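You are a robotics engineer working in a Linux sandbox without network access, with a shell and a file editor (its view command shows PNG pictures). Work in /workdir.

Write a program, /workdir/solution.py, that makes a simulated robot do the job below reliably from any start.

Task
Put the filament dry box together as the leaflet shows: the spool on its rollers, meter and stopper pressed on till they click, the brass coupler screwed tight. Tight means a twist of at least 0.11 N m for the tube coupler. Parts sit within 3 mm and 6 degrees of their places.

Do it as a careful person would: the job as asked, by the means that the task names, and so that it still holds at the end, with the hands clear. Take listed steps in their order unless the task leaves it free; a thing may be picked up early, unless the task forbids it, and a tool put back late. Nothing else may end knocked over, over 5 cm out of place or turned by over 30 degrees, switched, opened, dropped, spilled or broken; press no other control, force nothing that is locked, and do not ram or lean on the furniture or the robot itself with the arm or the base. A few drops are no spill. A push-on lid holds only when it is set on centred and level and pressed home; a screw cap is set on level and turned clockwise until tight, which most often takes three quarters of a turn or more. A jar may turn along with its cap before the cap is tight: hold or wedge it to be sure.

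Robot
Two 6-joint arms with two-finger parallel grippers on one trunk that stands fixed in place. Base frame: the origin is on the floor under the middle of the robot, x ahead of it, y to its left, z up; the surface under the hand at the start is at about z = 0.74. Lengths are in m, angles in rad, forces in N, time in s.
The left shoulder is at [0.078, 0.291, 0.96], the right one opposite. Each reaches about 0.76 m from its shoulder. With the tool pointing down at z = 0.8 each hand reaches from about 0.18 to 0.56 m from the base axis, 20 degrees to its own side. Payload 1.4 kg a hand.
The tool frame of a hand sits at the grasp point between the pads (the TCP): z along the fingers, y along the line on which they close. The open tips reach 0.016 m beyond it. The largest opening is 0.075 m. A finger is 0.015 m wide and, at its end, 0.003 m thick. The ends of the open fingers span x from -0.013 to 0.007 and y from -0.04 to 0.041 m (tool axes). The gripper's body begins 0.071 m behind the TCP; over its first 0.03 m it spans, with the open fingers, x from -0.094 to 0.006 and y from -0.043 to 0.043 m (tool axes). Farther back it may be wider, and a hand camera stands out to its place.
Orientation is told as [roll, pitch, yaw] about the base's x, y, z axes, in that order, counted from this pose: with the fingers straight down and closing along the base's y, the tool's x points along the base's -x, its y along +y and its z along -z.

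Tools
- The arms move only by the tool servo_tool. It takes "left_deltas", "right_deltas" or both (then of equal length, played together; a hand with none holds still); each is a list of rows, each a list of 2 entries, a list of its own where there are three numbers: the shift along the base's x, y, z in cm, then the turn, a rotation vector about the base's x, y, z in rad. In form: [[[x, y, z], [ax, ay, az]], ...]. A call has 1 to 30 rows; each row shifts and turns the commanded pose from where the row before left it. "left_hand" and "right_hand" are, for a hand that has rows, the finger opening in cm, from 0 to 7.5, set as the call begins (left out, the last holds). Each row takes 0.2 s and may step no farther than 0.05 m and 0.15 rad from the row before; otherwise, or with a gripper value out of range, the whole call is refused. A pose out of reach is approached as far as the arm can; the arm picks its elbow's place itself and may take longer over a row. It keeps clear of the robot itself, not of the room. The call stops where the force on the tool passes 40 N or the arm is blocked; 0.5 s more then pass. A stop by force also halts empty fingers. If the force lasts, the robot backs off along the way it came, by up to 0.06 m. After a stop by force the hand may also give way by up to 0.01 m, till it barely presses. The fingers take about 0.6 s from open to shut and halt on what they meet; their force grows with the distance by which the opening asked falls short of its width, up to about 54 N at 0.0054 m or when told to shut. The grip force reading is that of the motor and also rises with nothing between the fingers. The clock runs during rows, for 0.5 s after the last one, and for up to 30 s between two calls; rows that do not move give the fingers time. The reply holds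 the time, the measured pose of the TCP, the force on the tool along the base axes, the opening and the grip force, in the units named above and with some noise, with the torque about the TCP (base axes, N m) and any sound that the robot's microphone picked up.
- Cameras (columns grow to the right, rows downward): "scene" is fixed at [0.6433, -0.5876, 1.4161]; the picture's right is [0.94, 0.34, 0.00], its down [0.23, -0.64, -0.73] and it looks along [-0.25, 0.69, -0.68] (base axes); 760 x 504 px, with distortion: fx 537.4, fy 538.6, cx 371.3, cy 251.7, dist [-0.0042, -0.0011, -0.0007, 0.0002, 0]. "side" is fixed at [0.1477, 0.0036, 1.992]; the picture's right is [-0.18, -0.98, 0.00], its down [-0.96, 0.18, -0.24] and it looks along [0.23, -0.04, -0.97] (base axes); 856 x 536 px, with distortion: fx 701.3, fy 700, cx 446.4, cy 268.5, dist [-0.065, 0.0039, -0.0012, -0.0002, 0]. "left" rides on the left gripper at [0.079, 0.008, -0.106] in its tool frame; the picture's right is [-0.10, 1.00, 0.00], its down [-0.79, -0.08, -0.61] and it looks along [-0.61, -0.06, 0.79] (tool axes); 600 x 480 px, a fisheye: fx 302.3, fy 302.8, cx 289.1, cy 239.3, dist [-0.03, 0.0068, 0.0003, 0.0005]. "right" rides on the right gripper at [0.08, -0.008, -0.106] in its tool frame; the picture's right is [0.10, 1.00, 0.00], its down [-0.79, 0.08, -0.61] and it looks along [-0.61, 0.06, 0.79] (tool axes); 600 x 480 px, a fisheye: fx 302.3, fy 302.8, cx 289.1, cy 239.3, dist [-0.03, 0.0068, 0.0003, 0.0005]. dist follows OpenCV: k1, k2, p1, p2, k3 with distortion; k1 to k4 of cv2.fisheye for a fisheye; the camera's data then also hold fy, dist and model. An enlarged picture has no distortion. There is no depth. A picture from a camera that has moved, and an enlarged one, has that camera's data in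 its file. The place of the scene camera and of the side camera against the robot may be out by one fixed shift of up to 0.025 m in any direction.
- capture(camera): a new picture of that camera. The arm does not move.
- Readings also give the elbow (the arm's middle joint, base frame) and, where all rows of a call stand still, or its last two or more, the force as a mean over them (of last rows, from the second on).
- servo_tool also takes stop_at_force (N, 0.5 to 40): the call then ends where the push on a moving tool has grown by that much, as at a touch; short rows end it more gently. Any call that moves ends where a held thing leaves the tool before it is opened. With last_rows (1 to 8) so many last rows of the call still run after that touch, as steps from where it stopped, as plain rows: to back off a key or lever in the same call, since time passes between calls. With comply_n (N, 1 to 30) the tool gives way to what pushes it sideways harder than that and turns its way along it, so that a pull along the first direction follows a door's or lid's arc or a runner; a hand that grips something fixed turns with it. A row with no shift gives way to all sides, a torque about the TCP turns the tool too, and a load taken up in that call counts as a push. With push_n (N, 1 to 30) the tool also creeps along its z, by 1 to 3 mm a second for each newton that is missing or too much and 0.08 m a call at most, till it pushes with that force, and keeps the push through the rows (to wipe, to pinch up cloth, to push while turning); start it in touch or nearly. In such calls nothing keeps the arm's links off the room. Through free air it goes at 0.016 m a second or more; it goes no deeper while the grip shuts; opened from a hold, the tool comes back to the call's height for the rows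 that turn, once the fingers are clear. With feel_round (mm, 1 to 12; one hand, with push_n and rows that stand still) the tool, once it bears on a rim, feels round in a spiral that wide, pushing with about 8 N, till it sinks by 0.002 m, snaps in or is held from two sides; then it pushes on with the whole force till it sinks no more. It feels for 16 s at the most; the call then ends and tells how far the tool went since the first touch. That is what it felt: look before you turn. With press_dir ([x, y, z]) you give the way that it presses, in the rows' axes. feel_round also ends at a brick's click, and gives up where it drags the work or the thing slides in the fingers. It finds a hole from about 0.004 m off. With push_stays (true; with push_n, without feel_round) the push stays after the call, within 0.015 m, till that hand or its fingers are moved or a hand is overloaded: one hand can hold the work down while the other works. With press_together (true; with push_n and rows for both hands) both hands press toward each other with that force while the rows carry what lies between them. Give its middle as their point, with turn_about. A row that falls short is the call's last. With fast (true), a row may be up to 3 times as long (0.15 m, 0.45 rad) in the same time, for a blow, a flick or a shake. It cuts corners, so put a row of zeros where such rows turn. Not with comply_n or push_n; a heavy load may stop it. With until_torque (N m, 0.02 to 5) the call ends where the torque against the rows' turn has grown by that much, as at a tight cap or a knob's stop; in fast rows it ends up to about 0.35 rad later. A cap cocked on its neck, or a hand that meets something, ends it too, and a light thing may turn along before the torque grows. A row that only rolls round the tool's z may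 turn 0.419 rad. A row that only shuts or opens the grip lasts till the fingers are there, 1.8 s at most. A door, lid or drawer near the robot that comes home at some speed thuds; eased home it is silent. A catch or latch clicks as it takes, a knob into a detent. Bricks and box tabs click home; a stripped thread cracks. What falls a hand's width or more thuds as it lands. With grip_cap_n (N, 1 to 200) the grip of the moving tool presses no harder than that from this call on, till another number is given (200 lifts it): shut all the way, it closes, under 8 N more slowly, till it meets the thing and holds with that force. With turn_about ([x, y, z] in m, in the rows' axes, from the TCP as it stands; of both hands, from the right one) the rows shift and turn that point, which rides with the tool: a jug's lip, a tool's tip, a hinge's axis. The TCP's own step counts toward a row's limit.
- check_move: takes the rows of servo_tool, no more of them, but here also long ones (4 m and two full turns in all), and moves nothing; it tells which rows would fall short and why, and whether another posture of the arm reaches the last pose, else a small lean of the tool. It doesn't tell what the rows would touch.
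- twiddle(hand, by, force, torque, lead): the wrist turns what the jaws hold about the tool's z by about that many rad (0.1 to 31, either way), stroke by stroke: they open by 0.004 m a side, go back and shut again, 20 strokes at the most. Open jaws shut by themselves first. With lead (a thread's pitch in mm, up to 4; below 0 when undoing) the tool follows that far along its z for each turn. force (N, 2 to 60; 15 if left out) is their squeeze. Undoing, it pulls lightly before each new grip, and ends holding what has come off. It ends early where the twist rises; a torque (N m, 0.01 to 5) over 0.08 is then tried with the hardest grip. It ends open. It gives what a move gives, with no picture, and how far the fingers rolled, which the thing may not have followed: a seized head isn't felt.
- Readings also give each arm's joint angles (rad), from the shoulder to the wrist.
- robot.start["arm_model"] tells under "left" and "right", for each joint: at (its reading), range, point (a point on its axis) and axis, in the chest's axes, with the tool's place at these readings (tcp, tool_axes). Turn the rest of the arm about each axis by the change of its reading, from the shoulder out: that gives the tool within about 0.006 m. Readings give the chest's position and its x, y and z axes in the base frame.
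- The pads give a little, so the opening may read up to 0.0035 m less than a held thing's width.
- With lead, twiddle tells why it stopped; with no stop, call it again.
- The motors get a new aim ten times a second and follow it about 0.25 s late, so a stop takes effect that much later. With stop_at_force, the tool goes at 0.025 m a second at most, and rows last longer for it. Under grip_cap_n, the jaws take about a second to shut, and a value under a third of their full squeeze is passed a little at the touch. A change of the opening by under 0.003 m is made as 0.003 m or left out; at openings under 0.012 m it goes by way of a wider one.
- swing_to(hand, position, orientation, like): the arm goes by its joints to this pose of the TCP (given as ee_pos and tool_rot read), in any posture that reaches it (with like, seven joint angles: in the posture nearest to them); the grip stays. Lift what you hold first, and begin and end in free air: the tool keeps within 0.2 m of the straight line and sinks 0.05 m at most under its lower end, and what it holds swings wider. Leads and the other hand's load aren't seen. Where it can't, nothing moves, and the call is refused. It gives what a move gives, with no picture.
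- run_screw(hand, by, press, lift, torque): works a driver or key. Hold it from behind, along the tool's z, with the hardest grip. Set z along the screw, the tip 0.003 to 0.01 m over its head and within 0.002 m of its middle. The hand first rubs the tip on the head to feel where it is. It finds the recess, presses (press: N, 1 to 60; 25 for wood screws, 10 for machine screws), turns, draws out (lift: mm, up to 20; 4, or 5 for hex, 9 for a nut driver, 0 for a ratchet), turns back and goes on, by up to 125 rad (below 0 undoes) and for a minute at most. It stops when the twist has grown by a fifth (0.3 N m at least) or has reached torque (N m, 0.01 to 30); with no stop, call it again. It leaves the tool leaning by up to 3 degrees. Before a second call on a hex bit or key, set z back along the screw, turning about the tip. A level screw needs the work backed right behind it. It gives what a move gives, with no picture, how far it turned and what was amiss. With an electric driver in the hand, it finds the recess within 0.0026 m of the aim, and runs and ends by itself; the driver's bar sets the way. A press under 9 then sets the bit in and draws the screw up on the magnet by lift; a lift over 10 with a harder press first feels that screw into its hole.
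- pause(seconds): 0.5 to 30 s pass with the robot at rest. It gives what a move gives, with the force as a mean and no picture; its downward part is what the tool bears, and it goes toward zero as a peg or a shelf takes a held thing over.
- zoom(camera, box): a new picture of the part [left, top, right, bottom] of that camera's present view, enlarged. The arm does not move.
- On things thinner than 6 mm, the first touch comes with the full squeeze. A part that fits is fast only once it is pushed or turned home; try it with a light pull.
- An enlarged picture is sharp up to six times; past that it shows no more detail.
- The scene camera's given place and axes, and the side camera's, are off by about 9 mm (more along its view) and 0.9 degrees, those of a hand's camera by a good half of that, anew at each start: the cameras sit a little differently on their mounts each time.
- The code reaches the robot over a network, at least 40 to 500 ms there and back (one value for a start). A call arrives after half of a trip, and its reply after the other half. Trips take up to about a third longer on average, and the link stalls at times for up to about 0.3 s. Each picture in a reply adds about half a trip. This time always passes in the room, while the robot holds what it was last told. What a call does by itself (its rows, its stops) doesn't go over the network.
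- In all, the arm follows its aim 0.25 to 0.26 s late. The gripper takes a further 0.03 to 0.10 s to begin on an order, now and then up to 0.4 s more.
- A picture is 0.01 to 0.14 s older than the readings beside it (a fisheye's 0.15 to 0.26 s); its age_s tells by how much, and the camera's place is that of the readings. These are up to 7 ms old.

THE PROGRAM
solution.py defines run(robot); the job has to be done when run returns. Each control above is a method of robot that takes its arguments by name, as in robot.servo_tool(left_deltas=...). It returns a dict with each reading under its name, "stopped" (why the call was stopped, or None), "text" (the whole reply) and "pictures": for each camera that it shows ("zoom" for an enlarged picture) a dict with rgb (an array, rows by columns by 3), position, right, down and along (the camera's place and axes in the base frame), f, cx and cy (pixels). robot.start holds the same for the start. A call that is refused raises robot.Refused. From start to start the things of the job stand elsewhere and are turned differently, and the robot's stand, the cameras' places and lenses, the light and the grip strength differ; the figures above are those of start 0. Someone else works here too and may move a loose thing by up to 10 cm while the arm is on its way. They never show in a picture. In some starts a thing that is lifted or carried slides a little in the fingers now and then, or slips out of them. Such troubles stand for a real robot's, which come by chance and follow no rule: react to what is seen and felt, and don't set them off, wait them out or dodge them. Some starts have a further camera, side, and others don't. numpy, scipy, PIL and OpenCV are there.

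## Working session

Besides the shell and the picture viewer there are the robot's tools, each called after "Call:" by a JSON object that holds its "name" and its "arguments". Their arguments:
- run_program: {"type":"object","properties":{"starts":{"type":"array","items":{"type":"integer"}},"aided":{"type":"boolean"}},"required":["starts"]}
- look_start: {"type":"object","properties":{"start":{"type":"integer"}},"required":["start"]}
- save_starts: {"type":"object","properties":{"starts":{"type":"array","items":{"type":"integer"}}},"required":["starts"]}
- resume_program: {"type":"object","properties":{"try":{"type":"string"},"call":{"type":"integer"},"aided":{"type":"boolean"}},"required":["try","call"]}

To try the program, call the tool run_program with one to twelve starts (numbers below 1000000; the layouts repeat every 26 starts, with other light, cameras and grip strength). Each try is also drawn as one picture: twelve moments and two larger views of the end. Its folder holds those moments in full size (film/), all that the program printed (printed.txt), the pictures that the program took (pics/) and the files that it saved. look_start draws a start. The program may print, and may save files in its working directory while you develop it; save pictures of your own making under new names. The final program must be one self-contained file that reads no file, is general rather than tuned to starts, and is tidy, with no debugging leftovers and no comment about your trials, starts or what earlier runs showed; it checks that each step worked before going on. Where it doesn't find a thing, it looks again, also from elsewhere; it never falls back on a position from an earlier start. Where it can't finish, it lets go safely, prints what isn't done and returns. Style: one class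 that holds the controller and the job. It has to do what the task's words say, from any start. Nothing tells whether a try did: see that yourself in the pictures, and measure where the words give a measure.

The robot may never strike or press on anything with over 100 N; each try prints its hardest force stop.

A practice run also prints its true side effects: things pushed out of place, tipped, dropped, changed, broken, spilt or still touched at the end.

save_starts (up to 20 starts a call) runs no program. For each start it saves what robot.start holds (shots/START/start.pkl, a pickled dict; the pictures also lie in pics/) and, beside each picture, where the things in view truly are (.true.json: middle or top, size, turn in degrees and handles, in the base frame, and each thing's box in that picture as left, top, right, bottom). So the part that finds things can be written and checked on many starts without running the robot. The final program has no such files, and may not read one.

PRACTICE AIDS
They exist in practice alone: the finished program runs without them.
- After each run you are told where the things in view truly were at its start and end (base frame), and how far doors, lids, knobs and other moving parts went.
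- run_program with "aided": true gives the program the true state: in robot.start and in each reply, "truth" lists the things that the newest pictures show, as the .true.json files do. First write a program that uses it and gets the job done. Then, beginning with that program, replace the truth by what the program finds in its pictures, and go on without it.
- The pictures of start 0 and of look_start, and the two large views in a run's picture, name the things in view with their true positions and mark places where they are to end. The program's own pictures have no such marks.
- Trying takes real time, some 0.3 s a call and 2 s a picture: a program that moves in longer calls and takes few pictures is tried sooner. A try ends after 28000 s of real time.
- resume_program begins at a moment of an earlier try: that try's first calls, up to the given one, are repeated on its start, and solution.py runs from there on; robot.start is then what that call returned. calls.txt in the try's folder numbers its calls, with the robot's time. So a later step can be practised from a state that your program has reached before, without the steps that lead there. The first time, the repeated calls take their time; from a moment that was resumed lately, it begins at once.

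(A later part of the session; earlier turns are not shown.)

```bash
cd /workdir; cat src/h_survey*; cat src/f_search*
```

```text
    def others(self, thing):
        """The shapes and poses of all things but one."""
        return [(other.kind.shape, other.pose) for other in self.things.values() if other is not thing]

    def move(self, thing, motion):
        """Note that a thing has moved, and so the parts that sit on it."""
        for each in self.things.values():
            if each is thing or rides_on(each, thing):
                each.pose = nudged(np.eye(4), between(np.eye(4), motion @ each.pose))

    def shift_to(self, thing, frame):
        """Note a new pose of a thing. A seated hood takes the base along."""
        if thing.name == "hood" and thing.carrier:
            self.move(thing.carrier, footprint(frame) @ inverse(footprint(thing.pose)))
        self.move(thing, frame @ inverse(thing.pose))

    def close_up(self, arm, thing, margin=0.012):
        model = thing.kind.shape
        return self.look_at(arm, carry(thing.pose, model.centre), 0.42 * length(model.high - model.low) + margin)

    def best_fit(self, thing, view, start, likely, possible, steps, reach, enough):
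        """Fit a thing's shape to a view. While its support is not enough, it is also tried from some steps away,
        and such a fit is taken if it explains clearly more of the picture.

        likely and possible are the errors of the pose to start from, each as six columns of small motions.
        """
        attempt = functools.partial(fit, thing.kind.shape, views=[view], count=int(400 + 5000 * thing.kind.size), others=self.others(thing))
        best = attempt(start, spread=likely @ likely.T, reaches=[each for each in (6, 4, 3, 2, 1, 0.7, 0.5) if each <= reach])
        to_beat = 1.15 * best.explained + 0.006
        for step in steps:
            if best.support < enough and best.seen > GLIMPSE:
                other = attempt(nudged(start, step), spread=possible @ possible.T, reaches=(reach + 4, 4, 2, 1, 0.7, 0.5))
                merit = other.explained / (1 + 1.5 * length(between(start, other.pose)[3:]))
                if merit > to_beat and other.seen > GLIMPSE:
                    best, to_beat = other, merit
        return best

    def refit(self, thing, view, spread=(0.003, 0.04), least=SURE):
        """Refine a thing's pose from one view; returns False if the view shows that it is not there."""
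        start, likely, possible = thing.pose, np.repeat(spread, 3), np.repeat((0.005, min(0.1, 0.006 / thing.kind.size)), 3)
        if is_level(thing):
            start = standing(top_of(thing), heading(start)) @ shift(-Z * thing.kind.shape.high[2])
            likely[3:5] = possible[3:5] = OFF_LEVEL
        steps = np.c_[1.6 * ring(8), self.random.normal(size=(8, 4)) * [0.4, 1, 1, 1]] * possible
        found = self.best_fit(thing, view, start, np.diag(likely), np.diag(possible), steps, 6, CLEAR)
        if found.support >= least:
            self.shift_to(thing, found.pose)
        return found.support >= least or found.seen <= GLIMPSE

    def track(self, carrier, view):
        """Refit a thing that should have stayed in its place and may be largely hidden."""
        return self.refit(carrier, view, (0.002, 0.01), 0.7 * SURE)

    # ------------------------------------------------------------ finding things

    def viewpoints(self, arm, points, distances, count=2500):
        """Random free postures in which the hand's camera looks down at one of the points, with the camera's poses."""
        draw = self.random.uniform
        targets = points[self.random.integers(len(points), size=count)]
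        bearing = np.arctan2(targets[:, 1] - arm.foot[1, 3], targets[:, 0] - arm.foot[0, 3])
        tools = (spins(Z, bearing) @ spins(Y, draw(-0.8, 0.3, count)) @ spins(X, draw(-0.4, 0.4, count))
                 @ spins(Z, draw(-1.9, 1.9, count)) @ spin(Y * np.pi))
        rays = sight_lines(arm.lens, draw((0.3, 0.15), (0.7, 0.4), (count, 2)) * arm.size) * draw(*distances, (count, 1))
        tools[:, :3, 3] = targets - (tools[:, :3, :3] @ carry(arm.mount, rays)[..., None])[..., 0]
        joints = joints_for(arm, tools)
        good = (joint_room(joints) > 0.07) & (joints[:, 2] > 0.85) & (tools[:, 2, 3] > 0.83)
        good[good] = arm_clearance(arm, joints[good], self.balls_of(arm, OPEN), self.obstacles()) > PADDING
        return joints[good], tools[good] @ arm.mount

    def sight_quality(self, arm, cameras, points):
        """For each camera pose, how well it shows each point: 0 if hidden, 1 from straight above at 0.3 m."""
        pixels = np.clip(project(arm.lens, carry_each(np.linalg.inv(cameras), points)), 0, arm.size - 1).astype(int)
        solids = [solid for solid in self.obstacles() if all(solid is not space for space in self.unseen)]
        offsets = cameras[:, None, :3, 3] - points
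        steep = unit(offsets)[..., 2]
        return (arm.sight[pixels[..., 1], pixels[..., 0]] * in_sight(cameras[:, None, :3, 3], points, solids)
                * (steep > 0.6) * steep * 0.3 / length(offsets))

    def vantage(self, arm, spots, wanted, distances, bonus=None):
        """Go where the hand's camera best shows the wanted spots; returns how much each is wanted after that."""
        joints, cameras = self.viewpoints(arm, spots[wanted > 0.3 * np.median(wanted)], distances)
        quality = self.sight_quality(arm, cameras, spots)
        gain = quality @ wanted
        gain = gain / max(gain.max(initial=0), 1e-9) - 0.1 * np.abs(joints - arm.joints).max(1)
        for best in np.argsort(-gain - (bonus(joints, cameras) if bonus else 0))[:5]:
            with contextlib.suppress(NoWay):
                self.travel(arm, joints[best], OPEN)
                return wanted * (1 - 0.6 * np.minimum(quality[best], 1))
        raise NoWay(f"no place for the {arm.name} hand to look from")

    def survey(self):
        """Look over the table with both hands, learn the arms' errors from the base, and find the things.

        Parts that are not found for sure are noted as lost.
        """
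        spots, wanted = spots_in(np.array([[0.19, -0.55], [0.7, 0.41]]), 0.05), 1.0
        for arm in self.arms[::-1]:
            self.choose(arm)
            arm.sight = cv2.erode(open_sight(self.picture(arm)), np.ones((25, 25)), borderValue=0)
            own_side, own_fingers, support = np.where(spots[:, 1] * arm.side > -0.17, 1, 0.05), [], 0
            for step in range(12):
                known = [s.joints for s in self.sightings if s.arm is arm]
                if len(known) >= 6 and step >= 7:
                    break
                bonus = functools.partial(self.new_look_at_base, arm, known) if len(known) < 6 else None
                wanted = self.vantage(arm, spots, wanted * own_side, (0.33, 0.47), bonus) / own_side
                if step < 2 or step < 5 and support < CLEAR:
                    own_fingers.append(self.look_at(arm, true_tool(arm)[:3, 3], 0.05))
                    support = self.sight_fingers(arm, own_fingers)
                self.views.append(self.picture(arm))
                self.sight_base(self.views[-1])
                self.views[-1].blurs.clear()
            self.park(arm)
            self.views = [self.posed(view) for view in self.views]
            sure = self.identify("hood")
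        doubtful = ["hood"] * (not sure) + [name for name in SEARCH_ORDER if not self.identify(name) and name in PARTS]
        if "base" not in self.things or "board" not in self.things:
            raise Trouble("the base and its board were not found")
        self.board, self.unseen, self.views = self.things.pop("board"), [], []
        self.lost = [self.things.setdefault(name, new_thing(name, shift(-Z) @ self.board.pose)) for name in doubtful]

    def new_look_at_base(self, arm, known, joints, cameras):
        """What it is worth to see the base from postures unlike the known ones."""
        base = self.things.get("base")
        outline = carry(base.pose if base else standing([0.46, -0.04, BOARD]), block((-0.1, 0.1), (-0.05, 0.05), (0.031,)))
        novelty = np.min([length((joints - q) * [2, 1, 1, 1, 2, 0.6]) for q in known] + [np.full(len(joints), 1.5)], 0)
        return self.sight_quality(arm, cameras, outline).all(1) * (0.3 + 0.5 * novelty)

    def identify(self, name):
        """Take the best candidate in the survey's views for a thing; returns whether it is a good one."""
        kind = KINDS[name.split()[0]]
        self.things.pop(name, None)
        found = candidates(kind, self.views, WORK_AREA, [TABLE + 0.003 * (kind.size < LARGE)], self.things.values())
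        if found:
            self.things[name] = new_thing(name, found[0].pose)
            self.orient(self.things[name], self.views)
        return bool(found) and found[0].score > 0.7 * LIKELY

    def orient(self, thing, views):
        """Tell how a part lies that looks much the same in several ways."""
        if thing.name not in ("hood", *FASTENED) or thing.carrier and thing.name != "hood":
            return
        views = best_views(views, carry(thing.pose, thing.kind.core), self.others(thing), 5)
        attempt = functools.partial(fit, thing.kind.shape, views=views, spread=np.repeat([0.002, 0.002 / thing.kind.size], 3),
                                    reaches=(5, 3, 2, 1), count=int(150 + 4000 * thing.kind.size), others=self.others(thing))
        if thing.name in SMALL:
            rests = [standing(thing.pose[:3, 3], yaw * DEG) @ tilt for tilt, yaws in thing.kind.rests for yaw in yaws]
            best = max(map(attempt, rests), key=lambda found: found.explained)
            if best.explained > 1.1 * attempt(thing.pose).explained + 0.004:
                thing.pose = best.pose
        if thing.name == "stopper":
            thing.pose = thing.pose @ spin(X * np.pi * is_upside_down(thing.pose, views))
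        elif thing.name == "meter":
            thing.pose = thing.pose @ spin(Z * np.pi * reads_upside_down(thing.pose, views))
        elif thing.name == "hood" and not any(other.carrier is thing for other in self.things.values()):
            if attempt(thing.pose @ spin(Z * np.pi)).explained > 1.06 * attempt(thing.pose).explained:
                thing.pose = thing.pose @ spin(Z * np.pi)

    def examine(self, arm, thing):
        """Have a close look at a loose part; returns whether it lies the way that it was thought to."""
        view, before = self.close_up(arm, thing, 0.02), thing.pose
        if not self.refit(thing, view, (0.004, 0.08)):
            raise self.missing(thing)
        self.orient(thing, [view])
        return length(between(before, thing.pose)[3:]) < 30 * DEG

    def study(self, thing):
        """Look along a small part that lies on its side, to tell its ends apart."""
        def end_on(_, cameras):
            shown = self.sight_quality(arm, cameras, spots).all(1)
            return 3 * shown * np.abs(unit(cameras[:, :3, 3] - thing.pose[:3, 3]) @ thing.pose[:3, 2])

        spots = thing.pose[:3, 3] + block((-0.02, 0.02), (-0.02, 0.02), (0.014,))
        for arm in self.nearest_first(thing.pose):
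            with contextlib.suppress(NoWay):
                self.choose(arm)
                self.vantage(arm, spots, np.ones(len(spots)), (0.16, 0.28), end_on)
                return self.examine(arm, thing)

    def find(self, thing):
        """Look for a thing that isn't where it was. A base is known by what is on it."""
        hood, spool = self.things["hood"], self.things["spool"]
        if thing.name != "base":
            self.search_for(thing, KINDS["fallen hood"] if thing is hood and hood.carrier is None else thing.kind)
        elif length(hood.pose[:2, 3] - thing.pose[:2, 3]) < 0.04:
            beneath = inverse(footprint(hood.pose)) @ footprint(thing.pose)
            self.search_for(hood, hood.kind)
            self.move(thing, footprint(hood.pose) @ beneath @ inverse(footprint(thing.pose)))
        else:
            self.search_for(thing, KINDS["loaded base"] if spool.carrier else thing.kind)

    def search_for(self, thing, kind):
        """Look for a thing of some appearance: round its last place first, then all over the table."""
        place, views = thing.pose[:3, 3], []
        rest = [other for other in self.things.values() if other is not thing and not rides_on(other, thing)]
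        for radius, count in ((0.14, 4), (0.24, 4), (1, 10)):
            area = np.clip([place[:2] - radius, place[:2] + radius], *WORK_AREA)
            spots = spots_in(area, min(radius / 4, 0.05))
            wanted = 1 / (0.5 + length(spots[:, :2] - place[:2]) / radius)
            self.unseen = [upright_box(*area.T / MM, (700, (BOARD + min(kind.size, 0.175)) / MM))]
            tops = [carry(other.pose, other.kind.shape.corners)[:, 2].max() for other in rest
                    if other.kind.name != "leaflet" and length(other.pose[:2, 3] - place[:2]) < radius + other.kind.size / 2]
            for arm in self.nearest_first(thing.pose)[:1 if radius < 0.2 else 2]:
                self.choose(arm)
                for _ in range(count if radius < 0.2 else count // 2):
                    wanted = self.vantage(arm, spots, wanted, (0.22, 0.33) if radius < 0.2 else (0.3, 0.45))
                    views.append(self.picture(arm))
            for top in (0, max(tops, default=0))[:1 if thing.name == "base" else 2]:
                levels = np.arange(TABLE + 0.003, max(top + 0.005, BOARD), 2.5 * kind.voxel)
                found = candidates(kind, views, area, levels, rest)
                if found and found[0].score > (LIKELY if radius < 1 else 0.7 * LIKELY):
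                    keeps_way = thing.name == "base" or thing.name == "hood" and thing.carrier is not None
                    turned_round = keeps_way and found[0].pose[:3, 0] @ thing.pose[:3, 0] < 0
                    self.shift_to(thing, found[0].pose @ spin(Z * np.pi * turned_round))
                    self.orient(thing, views)
                    self.unseen = []
                    return
        raise Trouble(f"the {thing.name} was not found")

    def sight_base(self, view):
        """Use a view of the base, where it shows well, to refine the calibration."""
        base, arm = self.things.get("base"), view.arm
        guesses = [base.pose] if base else []
        if not any(s.arm is arm for s in self.sightings):
            guesses += [g.pose for g in distinct(search(KINDS["base"], [view], WORK_AREA, [BOARD]), 0.04, 0.3)[:3]]
        fits = [fit(SHAPES["base"], guess, [view], [0.03] * 3 + [0.1] * 3, (25, 15, 8, 4, 2, 1, 1)) for guess in guesses]
        found = max(fits, key=lambda f: f.support, default=None)
        if found is None or found.support < 0.42 or found.seen < 0.2:
            return found
        if base is None:
            base = self.things["base"] = new_thing("base", found.pose)
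        if found.pose[:3, 0] @ base.pose[:3, 0] < 0:
            found.pose = found.pose @ spin(Z * np.pi)
        self.sightings.append(Record(arm=arm, joints=view.joints, from_camera=inverse(view.pose) @ found.pose))
        errors, base.pose = calibrate(self.arms, self.sightings, base.pose)
        for each, values in zip(self.arms, errors):
            each.errors = values
        return found


# ---------------------------------------------------------------- searching by colour

WOOD_COLOURED = ("lit granule", "lit card")
LARGE = 0.35        # things of this size lie flat on the table
HOLE_SHADE = 0.8    # the middle of the stopper's open end is darker than this share of its rim


def spots_in(area, spacing):
    return block(*(np.arange(low, high, spacing) for low, high in area.T), (BOARD + 0.014,))


def open_sight(view):
    """Which pixels of a view are covered neither by the hand nor by the rim of the lens."""
    if view.open is None:
        height, width = view.rgb.shape[:2]
        grid = np.stack(np.meshgrid(np.arange(3, width, 6), np.arange(3, height, 6)), -1)
        rays = sight_lines(view.lens, grid.reshape(-1, 2))
        free = (rays[:, 2] > np.cos(58 * DEG)) & ~hidden(view.pose[:3, 3], carry(view.pose, rays), view.blockers)
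        free = cv2.erode(free.reshape(grid.shape[:2]).astype(np.uint8), np.ones((3, 3)))
        view.open = cv2.resize(free, (width, height), interpolation=cv2.INTER_NEAREST)
    return view.open


def depth_map(view, others):
    """Distance from the camera to the (shape, pose) pairs, for each pixel of a view."""
    height, width = view.rgb.shape[:2]
    grid = np.stack(np.meshgrid(np.arange(2, width, 4), np.arange(2, height, 4)), -1)
    depths = first_hits(view.pose[:3, 3], sight_lines(view.lens, grid.reshape(-1, 2)) @ view.pose[:3, :3].T, others)
    depths = np.minimum(depths, 9).reshape(grid.shape[:2]).astype(np.float32)
    return cv2.resize(cv2.erode(depths, np.ones((2, 2))), (width, height), interpolation=cv2.INTER_NEAREST)


def colour_volumes(views, paints, axes, others):
    """For each paint and each voxel (z, x, y) of a grid, the share of the views in which the voxel shows that paint."""
    floor = np.stack(np.meshgrid(*axes[:2], [0], indexing="ij"), -1)[:, :, 0].astype(np.float32)
    votes = np.zeros((len(axes[2]), *floor.shape[:2], len(paints)), np.float32)
    weights = np.full((*votes.shape[:3], 1), 5, np.float32)
    for view in views:
        tones = np.log(cv2.GaussianBlur(view.rgb.astype(np.float32), (0, 0), 1.05) + 4) - view.tone
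        layers = [likeness(tones, PAINT_NAMES.index(paint)) for paint in paints] + [open_sight(view) * depth_map(view, others)]
        layers = np.dstack(layers).astype(np.float32)
        for k, height in enumerate(axes[2]):
            local = carry((inverse(view.pose) @ shift(Z * height)).astype(np.float32), floor)
            shown = cv2.remap(layers, project(view.lens, local).astype(np.float32), None, cv2.INTER_NEAREST)
            distances = length(local)[..., None]
            weight = (distances < shown[..., -1:]) * (local[..., 2:] > 0.02) / (0.04 + distances ** 2)
            votes[k] += weight * shown[..., :-1]
            weights[k] += weight
    return np.ascontiguousarray(np.moveaxis(votes / weights, -1, 0))


@functools.lru_cache
def templates(name, rest):
    """For each paint of a resting thing, points about it with the share of the views from above that show them so."""
    kind, tilt = KINDS[name], KINDS[name].rests[rest][0]
    corners = carry(tilt, kind.shape.corners)
    low, high = corners.min(0), corners.max(0)
    points = np.random.default_rng(0).uniform(low - kind.voxel * (X + Y) * 2.5, high + kind.voxel * (2.5 - Z), (6000, 3))
    seen = []
    for k in range(14):
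        eye = (low + high) / 2 + turn(Z * k * 2.4) @ turn(Y * 0.23 * np.sqrt(k)) @ Z * 0.4
        local = carry(inverse(tilt), np.r_[[eye], points])
        seen.append(cast(kind.shape, local[0], unit(local[1:] - local[0]))[1])
    seen, result = np.array(seen), []
    for paint in kind.paints:
        shares = np.mean(seen == PAINT_NAMES.index(paint.split()[-1]), 0, np.float32)
        unlike = (shares < 0.3 * shares.max()) & (np.mean(seen < 0, 0) < (0.35 if paint in WOOD_COLOURED else 2))
        chosen = np.r_[np.flatnonzero(shares >= 0.65 * shares.max())[:50], np.flatnonzero(unlike)[:80]]
        result.append((points[chosen] - Z * low[2], shares[chosen]))
    return shift(-Z * low[2]) @ tilt, result


def concordance(volume, cells, shares, size):
    """For each place of a template in a volume, how well the two agree: 1 if fully, 0 if not at all."""
    total, squares, products = np.zeros((3, *size), np.float32)
    for (i, j, k), share in zip(cells, shares - shares.mean()):
        window = volume[k, i:i + size[0], j:j + size[1]]
        total += window
        squares += window * window
        products += share * window
    return 2 * products / (squares - 2 * shares.mean() * total + shares @ shares + 1e-3)


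def search(kind, views, area, levels, others=()):
    """Likely poses of a kind of thing that rests at one of the levels, the best first."""
    rests = [templates(kind.name, rest) for rest in range(len(kind.rests))]
    every = np.concatenate([points for _, paints in rests for points, _ in paints])
    pad = int(length(every[:, :2]).max() / kind.voxel) + 1
    axes = [np.arange(low - pad * kind.voxel, high + pad * kind.voxel, kind.voxel) for low, high in area.T]
    axes.append(np.arange(min(levels), max(levels) + every[:, 2].max() + kind.voxel, kind.voxel))
    volumes = colour_volumes(views, kind.paints, axes, others)
    size, found = np.array(volumes.shape[2:]) - 2 * pad, []
    for number, ((_, yaws), (rest, paints)) in enumerate(zip(kind.rests, rests)):
        for yaw, level in itertools.product(yaws, levels):
            frame, scores = standing(Z * level, yaw * DEG), -0.12 * (number > 0) - 0.05 * (level > levels[0])
            for volume, (points, shares) in zip(volumes, paints):
                cells = np.round((carry(frame, points) - Z * axes[2][0]) / kind.voxel).astype(int) + [pad, pad, 0]
                scores = scores + concordance(volume, cells, shares, size) / len(paints)
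            peaks = np.argwhere((scores == cv2.dilate(scores, np.ones((7, 7)))) & (scores > 0.15))
            found += [Record(score=scores[i, j], pose=shift([axes[0][i + pad], axes[1][j + pad], 0]) @ frame @ rest)
                      for i, j in peaks]
    return sorted(found, key=lambda guess: -guess.score)[:1500]


def distinct(guesses, apart, turned=np.pi):
    """The guesses without those that lie as near to a better one as the given distance and angle."""
    kept = []
    for guess in guesses:
        if not any(length(guess.pose[:3, 3] - other.pose[:3, 3]) < apart
                   and np.trace(guess.pose[:3, :3].T @ other.pose[:3, :3]) >= 1 + 2 * np.cos(turned) - 1e-6 for other in kept):
            kept.append(guess)
            if len(kept) == 30:
                break
    return kept


def best_views(views, points, others, count):
    """The views that show most of some points, from nearby and from different sides."""
    usable = []
    for view in views:
        eye, shown = view.pose[:3, 3], points[in_picture(view, points, 8)]
        share = np.sum(~hidden(eye, shown, [*view.blockers, *others])) / len(points)
        if share > 0.2:
            usable.append(Record(view=view, direction=unit(eye - points.mean(0)), merit=share / length(eye - points.mean(0))))
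    chosen = []
    while usable and len(chosen) < count:
        best = usable.pop(int(np.argmax([each.merit for each in usable])))
        chosen.append(best.view)
        for each in usable:
            each.merit *= min(1, 0.5 + length(each.direction - best.direction))
    return chosen


def candidates(kind, views, area, levels, things, tries=16):
    """Poses of a kind of thing whose colours and edges the views show where no known thing is, the best first."""
    others = [(thing.kind.shape, thing.pose) for thing in things]
    solids = [solid for thing in things for solid in placed(thing.kind.solids, thing.pose)]
    guesses = search(kind, views, area, levels, others)
    if guesses:
        cores = carry_each(np.array([guess.pose for guess in guesses]), kind.core)
        guesses = list(itertools.compress(guesses, clearance(cores, np.zeros(cores.shape[1]), solids) > -0.008))
    grain, found = kind.voxel / MM, []
    spread = np.array([2 * kind.voxel] * 3 + [0.12] * 3)
    if kind.size > LARGE:
        spread[2:5] = 0.001, 0.002, 0.002
    for guess in distinct(guesses, 4 * kind.voxel, 28 * DEG)[:tries]:
        if guess.score > 0.55 * guesses[0].score:
            chosen = best_views(views, carry(guess.pose, kind.core), others, 4)
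            result = fit(kind.shape, guess.pose, chosen, spread,
                         (2.5 * grain, 1.6 * grain, grain, 3, 2.5), 160, others=others)
            result.score = result.support + 0.5 * guess.score
            if all(length(result.pose[:3, 3] - thing.pose[:3, 3]) > 0.012 for thing in things if thing.kind is kind):
                found.append(result)
            for view in chosen:
                view.blurs.clear()
    return sorted(found, key=lambda result: -result.score)


def is_upside_down(stopper, views):
    """Whether views show the stopper's hole at the end that a pose has as its top."""
    ends = [np.c_[radius * ring(24), np.full(24, end * 7.7)] * MM for end in (1, -1) for radius in (2.5, 6.7)]
    evidence = 0
    for view in views:
        top, top_rim, bottom, bottom_rim = brightness(view, stopper, ends)
        eye = carry(inverse(stopper), view.pose[:3, 3])
        facing = np.sign(eye[2]) * max(abs(unit(eye)[2]) - 0.3, 0) / length(eye) ** 2
        evidence += facing * (HOLE_SHADE - (top / top_rim if eye[2] > 0 else bottom / bottom_rim))
    return evidence > 0


def reads_upside_down(meter, views):
    """Whether views show the blank corner of the meter's display opposite to where a pose has it."""
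    corner = block(np.linspace(-11, -4, 8), np.linspace(-6, -2.5, 4), (8,)) * MM
    blank, written = sum((brightness(view, meter, [corner, corner * [-1, -1, 1]]) for view in views), np.zeros(2))
    return blank < written
```

```bash
cd /workdir; cat src/g_control*; cat tmp/t_cov.py; cat bak/sol_topple.py; cat dev/off.py
```

```text
# ---------------------------------------------------------------- the robot and its job

OPEN = 0.075
STRIDE = np.array([0.07, 0.07, 0.08, 0.1, 0.1, 0.13])      # joint travel in one row
PADDING = 0.015                                            # clearance kept on the way
STANDOFF = 0.045                                           # from here the fingers come straight in on a part
LIFT = 0.03                                                # a part is raised this far before it is carried off
SPARE = 0.02                                               # the fingers open this much wider than a part
STROKE = 22                                                # steps of ten degrees in a full stroke of the wrist
ATTEMPTS = 10                                              # for each part
HARD_TO_TURN = 2.5                                         # cost of screwing that is worth turning the hood round for
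DETOUR = 2.0                                               # cost of putting a part down on its way
LIKELY = 0.55                                              # least score of a thing that is searched for
SURE, CLEAR, PLAIN = 0.22, 0.45, 0.6                       # shares of edges found: the least that counts, good, very good
GLIMPSE = 0.1                                              # a view with less of a thing's edges can't tell that it is gone
OFF_LEVEL = 0.005                                          # how far a level thing may seem to lean
ASTRAY = (0.019, 0.09)                                     # a hand that stays so far from its aim has met something
ASKEW = 8 * DEG                                            # a part that is put aside this much off its stand rights itself
FAR_SWIVELS = (0.35, -0.35, 0.7, -0.7, 1.05, -1.05)        # a part that isn't found in the fingers is looked for at these angles
HOVER = 0.003                                              # a part is last lined up this far over the rim of its seat
HANDY = list(itertools.product([0.36], (-0.15, 0, 0.15)))                      # near these places parts are put aside
ALL_OVER = list(itertools.product((0.28, 0.42), np.arange(-0.4, 0.3, 0.1)))    # and near these if that is of no use


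class Trouble(Exception):
    """A step that can't be done as things stand."""


class Bump(Trouble):
    """A touch where none was expected."""


class NoWay(Trouble):
    """A place that an arm can't get to."""


def new_thing(name, frame):
    """carrier: the thing in whose seat it sits; fast: whether it is snapped or screwed home; turned: how far, so far."""
    return Record(name=name, kind=KINDS[name.split()[0]], pose=frame, carrier=None, fast=False, turned=0.0)


def is_home(thing):
    return thing.carrier is not None and (thing.fast or thing.kind.name not in FASTENED)


def is_bound(thing):
    """Whether a part can't have shifted on its carrier."""
    return thing.fast or thing.turned > 0.3


def is_level(thing):
    return thing.name == "base" or thing.name == "hood" and thing.carrier is not None and thing.pose[2, 2] > np.cos(3 * DEG)


def unseat(thing):
    thing.carrier, thing.fast, thing.turned = None, False, 0.0


def top_of(thing):
    return carry(thing.pose, Z * thing.kind.shape.high[2])


def cheapest(plans):
    return min(plans, key=lambda plan: plan.cost, default=Record(cost=np.inf))


def rides_on(thing, carrier):
    return thing.carrier is not None and (thing.carrier is carrier or rides_on(thing.carrier, carrier))


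class DryBoxJob:
    def __init__(self, robot):
        self.robot = robot
        self.random = np.random.default_rng(0)
        self.heard = ""
        self.arms = [self.new_arm(name, side) for name, side in (("left", 1), ("right", -1))]
        self.things, self.lost, self.board = {}, [], None
        self.unseen = UNSEEN
        self.sightings, self.views = [], []
        self.read(robot.start)

    # ------------------------------------------------------------ moving

    def new_arm(self, name, side):
        start = self.robot.start
        points, picture = start["arm_model"][name]["point"], start["pictures"][name]
        foot = shift(np.add(start["chest position"], [*points[0][:2], points[1][2]]))
        tool = self.reported_tool(start, name)
        mount = inverse(tool) @ lens_pose(picture)
        return Record(name=name, side=side, foot=foot, errors=np.zeros(len(ERROR_SPREAD)), held=None,
                      command=solve_joints(inverse(foot) @ tool), play=FRICTION_LAG.copy(),
                      sense=np.zeros(6), load=0.0, engaged=False, adrift=False, mishaps=[],
                      lens={key: picture[key] for key in ("f", "fy", "cx", "cy", "dist", "model")},
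                      size=np.array(picture["rgb"].shape[1::-1]), reported_mount=mount, mount=mount, tones=[])

    @staticmethod
    def reported_tool(reply, name):
        rotation = Rotation.from_euler("xyz", reply[name + "_tool_rot"]).as_matrix() @ np.diag([-1, 1, -1])
        return pose(rotation, reply[name + "_ee_pos"])

    def read(self, reply):
        self.reply = reply
        self.heard += reply.get("text", "")
        for arm in self.arms:
            arm.reading = solve_joints(inverse(arm.foot) @ self.reported_tool(reply, arm.name))
            arm.joints = arm.reading - BACKLASH * np.tanh((arm.command - arm.reading) / 0.003)
            if arm.held is not None:
                arm.held.pose = true_tool(arm) @ arm.grasp
            arm.opening = reply[arm.name + "_opening"]
            arm.force = np.array(reply.get(arm.name + "_mean force", reply[arm.name + "_ft_force"]))
            arm.torque = np.array(reply[arm.name + "_wrist_torque"])

    def send(self, arm, commands, **options):
        """Play joint commands as rows of the servo."""
        rows, last = [], link_frames(arm.command)[-1]
        for command, tool in zip(commands, link_frames(np.array(commands))[-1]):
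            step, last = between(last, tool), tool
            parts = int(max(length(step[:3]) / 0.048, length(step[3:]) / 0.145)) + 1
            rows += [(command, [list(step[:3] * 100 / parts), list(step[3:] / parts)])] * parts
        for k in range(0, len(rows), 30):
            try:
                reply = self.robot.servo_tool(**{arm.name + "_deltas": [row for _, row in rows[k:k + 30]]}, **options)
            except self.robot.Refused as refusal:
                raise NoWay(f"a move of the {arm.name} arm was refused ({refusal})") from refusal
            arm.command = rows[k:k + 30][-1][0]
            self.read(reply)
            stopped = reply["stopped"] or ("out of reach" if "out of reach" in reply["text"] else "")
            if stopped:
                for each in self.arms:
                    each.adrift = True
                self.regain(arm)
            if arm.held is not None and arm.opening < arm.width - 4 * MM:
                thing, arm.held, arm.load = arm.held, None, 0.0
                raise self.missing(thing, "slipped out of the fingers")
            if stopped:
                arm.engaged = True
                raise Bump(f"the {arm.name} arm was stopped ({stopped})")

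    def missing(self, thing, how="is not where it was"):
        """Note that a thing has to be looked for, after what it is bound to; returns the trouble to raise."""
        self.lost += [thing.carrier] * is_bound(thing) + [thing]
        return Trouble(f"the {thing.name} {how}")

    def regain(self, arm):
        """After a stop the servo's aim is unknown: set it anew to where the arm stands."""
        arm.command, arm.sense, arm.adrift = arm.reading, np.zeros(6), False
        with contextlib.suppress(self.robot.Refused):
            self.read(self.robot.swing_to(hand=arm.name, position=self.reply[arm.name + "_ee_pos"],
                                          orientation=self.reply[arm.name + "_tool_rot"],
                                          like=self.reply[arm.name + "_joint angles"]))

    @staticmethod
    def give(arm, joints, point, force):
        """How far the joints' aim has to lead them for the tool to exert a force at a point of its frame."""
        return tool_slopes(arm, joints, carry(true_tool(arm, joints), point))[:3].T @ force / STIFFNESS

    def slack(self, arm, joints):
        """The lead of the joints' aim at which they bear the load and their friction is idle."""
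        if arm.held is None:
            return np.zeros(6)
        return self.give(arm, joints, carry(arm.grasp, arm.held.kind.shape.centre), Z * arm.load)

    def drive(self, arm, path, fine=False, free=True, **options):
        """Take the links along a path of joint angles, leading each joint by its friction lag.

        On a fine move a joint that keeps its direction keeps its lag. In free air the lag that is left at the end
        refines what is known of the friction.
        """
        path = np.array(path)
        moving = np.abs(path - arm.joints).max(0) > (1e-4 if fine else 0.002)
        commands, before, lag, earlier = [arm.command], arm.joints, arm.command - arm.joints, arm.sense
        for joints in path:
            arm.sense = np.where(moving & (np.abs(joints - before) > 1e-5), np.sign(joints - before), arm.sense)
            lead = np.where(fine & (arm.sense == earlier), lag, self.slack(arm, joints) + friction_lag(arm, joints))
            commands.append(np.where(moving, joints + lead, commands[-1]))
            before = joints
        self.send(arm, commands[1:] + commands[-1:] * 2, **options)
        astray, strain = (length(between(true_tool(arm), true_tool(arm, aim)).reshape(2, 3)) / ASTRAY
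                          for aim in (before, arm.command - self.slack(arm, before)))
        if free and astray.max() > 1 and strain.max() > 0.7:
            self.regain(arm)
            arm.engaged = True
            raise Bump(f"the {arm.name} hand met something")
        if free and not fine:
            arm.play = arm.play + 0.2 * np.clip(before - arm.joints, -0.01, 0.01) * moving * arm.sense

    def glide(self, arm, goal, pace=0.012, **options):
        """Take the tool to a pose along a straight line, by so many metres a row."""
        start = true_tool(arm)
        step = between(start, goal)
        count = int(max(length(step[:3]), length(step[3:]) * 0.2) / pace) + 1
        path = joints_for(arm, np.array([nudged(start, step * k / count) for k in range(count + 1)]))
        if joint_room(path[1:]).min() < np.clip(joint_room(path[0]), -0.02, 0.005):
            raise NoWay(f"the {arm.name} arm doesn't reach there")
        self.drive(arm, path[1:] - path[0] + arm.joints, **options)

    def settle(self, arm, goal, point=PAD, within=(0.7 * MM, 2 * MM, 0.03), tries=6, fall=Z):
        """Bring a point of the tool to its place at a goal, within a level, a vertical and an angular tolerance.

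        The level error is what would be left at the goal's height, going there along fall. Every joint that moves
        adds scatter, the more if it turns back, so only those move that are worth it. Returns whether any did.
        """
        weigh = np.eye(6)
        weigh[:2, 2] = -fall[:2] / fall[2]
        weigh /= np.repeat(within, [2, 1, 3])[:, None]
        for done in range(tries):
            tool = true_tool(arm)
            error = weigh @ np.r_[carry(goal, point) - carry(tool, point), between(tool, goal)[3:]]
            slopes = weigh @ tool_slopes(arm, arm.joints, carry(tool, point))
            options = []
            for chosen in itertools.product((0, 1), repeat=6):
                used = slopes * chosen
                step = np.linalg.solve(used.T @ used + np.eye(6) * 400, used.T @ error)
                scatter = np.where(step * arm.sense > 0, 0.0012, 0.0028) * length(used.T)
                options.append((length(np.r_[error - used @ step, scatter]), step))
            step = min(options, key=lambda option: option[0])[1]
            if length(error) < 1 or not step.any():
                return done > 0
            self.drive(arm, [arm.joints + step], fine=True)
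        return True

    def relax(self, arm):
        """Take the strain out of an arm that touches something."""
        arm.sense = np.zeros(6)
        self.send(arm, [arm.joints + self.slack(arm, arm.joints)] * 2)

    def grip(self, arm, opening, **options):
        self.send(arm, [arm.command], **{arm.name + "_hand": min(opening, OPEN) * 100}, **options)

    def obstacles(self, *excepted):
        solids = FURNITURE + self.unseen + (placed(self.board.kind.solids, self.board.pose) if self.board else [])
        sought = self.lost[:1] if self.unseen else []
        for thing in self.things.values():
            if all(thing is not other for other in [*excepted, *sought, *(arm.held for arm in self.arms)]):
                solids = solids + placed(thing.kind.solids, thing.pose)
        return solids

    def balls_of(self, arm, opening=None):
        """The hand and what it holds, as balls in the tool frame."""
        balls = hand_balls(arm.opening if opening is None else opening)
        if arm.held is None:
            return balls
        load = arm.held.kind.balls
        return np.r_[balls, np.c_[carry(arm.grasp, load[:, :3]), load[:, 3]]]

    def route(self, arm, goal, balls):
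        """Joint waypoints of a short clear way to a goal; a part is carried low and level."""
        def clear(origins, targets):
            path = origins[:, None] + (targets - origins)[:, None] * np.linspace(0, 1, 15)[1:, None]
            gone = [np.abs(path - end).max(-1) for end in (start, goal)]
            needed = np.minimum(padding, np.minimum(ends[0] + 0.06 * gone[0], ends[1] + 0.06 * gone[1]) - MM)
            return (arm_clearance(arm, path.reshape(-1, 6), balls, solids).reshape(needed.shape) >= needed).all(1)

        def passable(way):
            marks = np.concatenate([way[:1]] + [strides(a, b, 0.5) for a, b in zip(way, way[1:])])
            return clear(marks[:-1], marks[1:]).all()

        def cost(way):
            rows = (np.abs(np.diff(way, axis=0)) / STRIDE).max(1).sum() + len(way)
            if arm.held is None:
                return rows
            tools = true_tool(arm, np.r_[way, np.add(way[1:], way[:-1]) / 2])
            tilt = length(tools[:, None, 2, :3] - tools[[0, len(way) - 1], 2, :3]).min(1).max()
            return rows + 100 * tools[:, 2, 3].max() + 400 * arm.held.kind.size * tilt

        if joint_room(goal) < 0:
            raise NoWay(f"the {arm.name} arm doesn't reach there")
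        solids, start = self.obstacles(), arm.joints
        ends = arm_clearance(arm, np.array([start, goal]), balls, solids)
        for padding in (PADDING, PADDING, 0.7 * PADDING, 0.7 * PADDING):
            if passable([start, goal]):
                return [goal]
            first, last = (self.raised_from(arm, end, balls, solids, clear) for end in (start, goal))
            ways = sorted([[start, a, goal] for a in (*first, *last)] + [[start, a, b, goal] for a in first for b in last], key=cost)
            for way in ways[:40] + ways[40::len(ways) // 120 + 1]:
                if passable(way):
                    return way[1:]
        raise NoWay(f"no clear way for the {arm.name} arm")

    def raised_from(self, arm, end, balls, solids, clear):
        """Postures above a posture that can be reached from it in one clear move."""
        tool = true_tool(arm, end)
        heights = self.random.uniform(0.01, max(0.05, 1.12 - tool[2, 3]), 300)
        steps = self.random.normal(size=(300, 6)) * heights[:, None] * [0.35, 0.35, 0, 1, 1, 1] + heights[:, None] * np.r_[Z, 0, 0, 0]
        steps[::2, 3:5] *= 0.2
        joints = joints_for(arm, np.array([nudged(tool, step) for step in steps]))
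        joints = joints[joint_room(joints) > 0.06][:80]
        joints = joints[arm_clearance(arm, joints, balls, solids) > PADDING][:30]
        return joints[clear(np.tile(end, (len(joints), 1)), joints)] if len(joints) else joints

    def travel(self, arm, goal, opening=None):
        """Go to a posture by a clear way, easing in and out of each leg."""
        if arm.adrift:
            self.regain(arm)
        way = [arm.joints] + self.route(arm, goal, self.balls_of(arm, max(arm.opening, opening or 0)))
        path = []
        for start, end in zip(way, way[1:]):
            count = int(1.3 * (np.abs(end - start) / STRIDE).max()) + 2
            shares = np.arange(1, count + 1) / count
            path += list(start + (end - start) * (shares - 0.6 * np.sin(2 * np.pi * shares) / (2 * np.pi))[:, None])
        self.drive(arm, path, **({} if opening is None else {arm.name + "_hand": opening * 100}))

    def park(self, arm):
        tool = standing([0.25, 0.5 * arm.side, 0.985], arm.side * 45 * DEG) @ spin(Y * np.pi)
        goal = joints_for(arm, tool)
        if np.abs(goal - arm.joints).max() > 0.15:
            self.travel(arm, goal)

    def nearest_first(self, frame):
        return sorted(self.arms, key=lambda arm: -arm.side * frame[1, 3])

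    def choose(self, arm):
        """Make room for one arm to work."""
        self.park(self.arms[arm is self.arms[0]])

    # ------------------------------------------------------------ looking

    def picture(self, arm, box=None):
        """A view from a hand's camera, whole or enlarged."""
        reply = self.robot.capture(camera=arm.name) if box is None else self.robot.zoom(camera=arm.name, box=box)
        picture = reply["pictures"][arm.name if box is None else "zoom"]
        tone = wood_tone(picture["rgb"]) if box is None or not arm.tones else None
        if tone is not None and self.board is None:
            arm.tones.append(tone)
        lens = arm.lens if box is None else {key: picture[key] for key in ("f", "cx", "cy")}
        return self.posed(Record(rgb=picture["rgb"], lens=lens, arm=arm, joints=arm.joints, opening=arm.opening))

    @staticmethod
    def posed(view):
        """The view with its camera's pose and colour balance as they are known by now."""
        tool = true_tool(view.arm, view.joints)
        view.pose, view.blurs, view.open = tool @ view.arm.mount, {}, None
        view.blockers = [(fingers_shape(round(view.opening, 3)), tool), (PALM, tool), (STAND, np.eye(4))]
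        view.tone = np.median(view.arm.tones or [np.full(3, 5.1)], 0).astype(np.float32)
        return view

    def look_at(self, arm, point, radius):
        """An enlarged view of the ball around a point."""
        local = carry(inverse(true_tool(arm) @ arm.mount), point)
        half = np.clip(arm.lens["f"] * np.arcsin(min(1, radius / length(local))), 50, 200)
        middle = np.clip(project(arm.lens, local), half, arm.size - half)
        return self.picture(arm, [int(value) for value in np.r_[middle - half, middle + half]])

    def sight_fingers(self, arm, views):
        """Find how the camera really sits on the hand from pictures of the open fingers; returns how well they show it."""
        for view in views:
            view.pose, view.blockers = arm.reported_mount, [(PALM, np.eye(4))]
        starts = block((-6, 0, 6), (-6, 0, 6), (-12, 0, 12)) * MM @ arm.reported_mount[:3, :3].T
        found = max((fit(fingers_shape(OPEN), shift(start), views, [0.006] * 6, (8, 5, 3, 2, 1, 0.7), 300, np.eye(4))
                     for start in starts), key=lambda each: each.support)
        found = fit(fingers_shape(OPEN), found.pose, views, [0.006] * 6, (2, 1, 0.7), prior=np.eye(4))
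        arm.mount = inverse(found.pose) @ arm.reported_mount
        return found.support
import sys; sys.path[:0]=['/workdir/dev','/workdir/tmp']
from off import *
rng=np.random.default_rng(int(sys.argv[1])); res=[]
for n in range(int(sys.argv[1]),25,2):
    job=offline(n); job.lost=[]; hood=job.things['hood']
    for name in PARTS[:5]:
        t=job.things[name]; c,s=job.free_seats(t); t.pose=s[0]; t.carrier=c
    P0=hood.pose; k=0
    big=[s for t in job.things.values() if t.name not in('hood',*FASTENED) for s in placed(t.kind.solids,t.pose)]+[placed(job.board.kind.solids,job.board.pose)[-1]]
    for _ in range(200):
        sg=rng.choice([-1,1]); F=standing(P0[:3,3]+np.r_[rng.normal(size=2)*.04,0],heading(P0)+rng.normal()*.4)@shift(-Y*sg*.044)@spin(X*sg*np.pi/2)@shift(Y*sg*.044)
        B=hood.kind.balls
        if clearance(carry(F,B[:,:3])[None],B[:,3],big)[0]<0: continue
        hood.pose=F; t0=time.time(); tk=job.access(hood,[job.grounded(hood)],'take').costs.min()
        try: p=job.plan(hood); r=f'{p.thing.name} {p.arm.name} {p.cost:.1f} {p.carrier.name}'
        except Trouble: r='NONE'; job.lost=[]
        print(n,mm(centre_of(hood)[:2]).round(),'z',F[:2,2].round(1),f'take {tk:.1f}',r,f'{time.time()-t0:.0f}s',flush=True); res.append((np.isfinite(tk),r!='NONE')); k+=1
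        if k==2: break
print(np.mean(res,0),len(res))
import sys; sys.path.insert(0,'/workdir/dev')
from devjob import *
class T(Dev):
    def topple(s):
        hood=s.things['hood']
        taking=s.access(hood,[s.grounded(hood)],'take'); out=[]
        for sg in(1,-1):
            F=shift(Z*0.06)@hood.pose@shift(Z*.153)@spin(harness.X*sg*35*DEG)@shift(-Z*.153)
            p=s.joined(hood,taking,s.access(hood,[F],'take'),s.board); p.F=F
            away=-F[:3,2]@unit(s.things['base'].pose[:3,3]-hood.pose[:3,3]); p.cost-=3*away; out.append(p)
        p=cheapest(out); s.grasp(p); arm=p.arm; s.lift(arm); s.glide(arm,shift(Z*.04)@true_tool(arm))
        s.glide(arm,p.F@inverse(arm.grasp)); s.check_hold(arm)
        arm.held=None; arm.load=0; s.grip(arm,OPEN); s.back_off(arm,Z*.04); s.robot.pause(seconds=1); s.lost.append(hood); s.log('DROPPED')
    def assemble(s):
        s.survey(); s.clear_up(); s.topple(); s.install(s.things['hood'])
def run(robot):
    sys.stdout=open('log.txt','w',buffering=1)
    job=T(Tap(robot))
    try: job.run()
    except Exception: traceback.print_exc(file=sys.stdout)
    finally: job.robot.save(); job.save('end'); print('CPU',time.process_time())
"""offline jobs from saved survey states"""
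from devjob import *
class NoRobot: n=0; t=0; truth={}; start={}
def offline(s):
    r=NoRobot(); r.truth={}; return Dev.resume(r,f'/workdir/states/{s}.pkl' if not str(s).endswith('pkl') else s)
```

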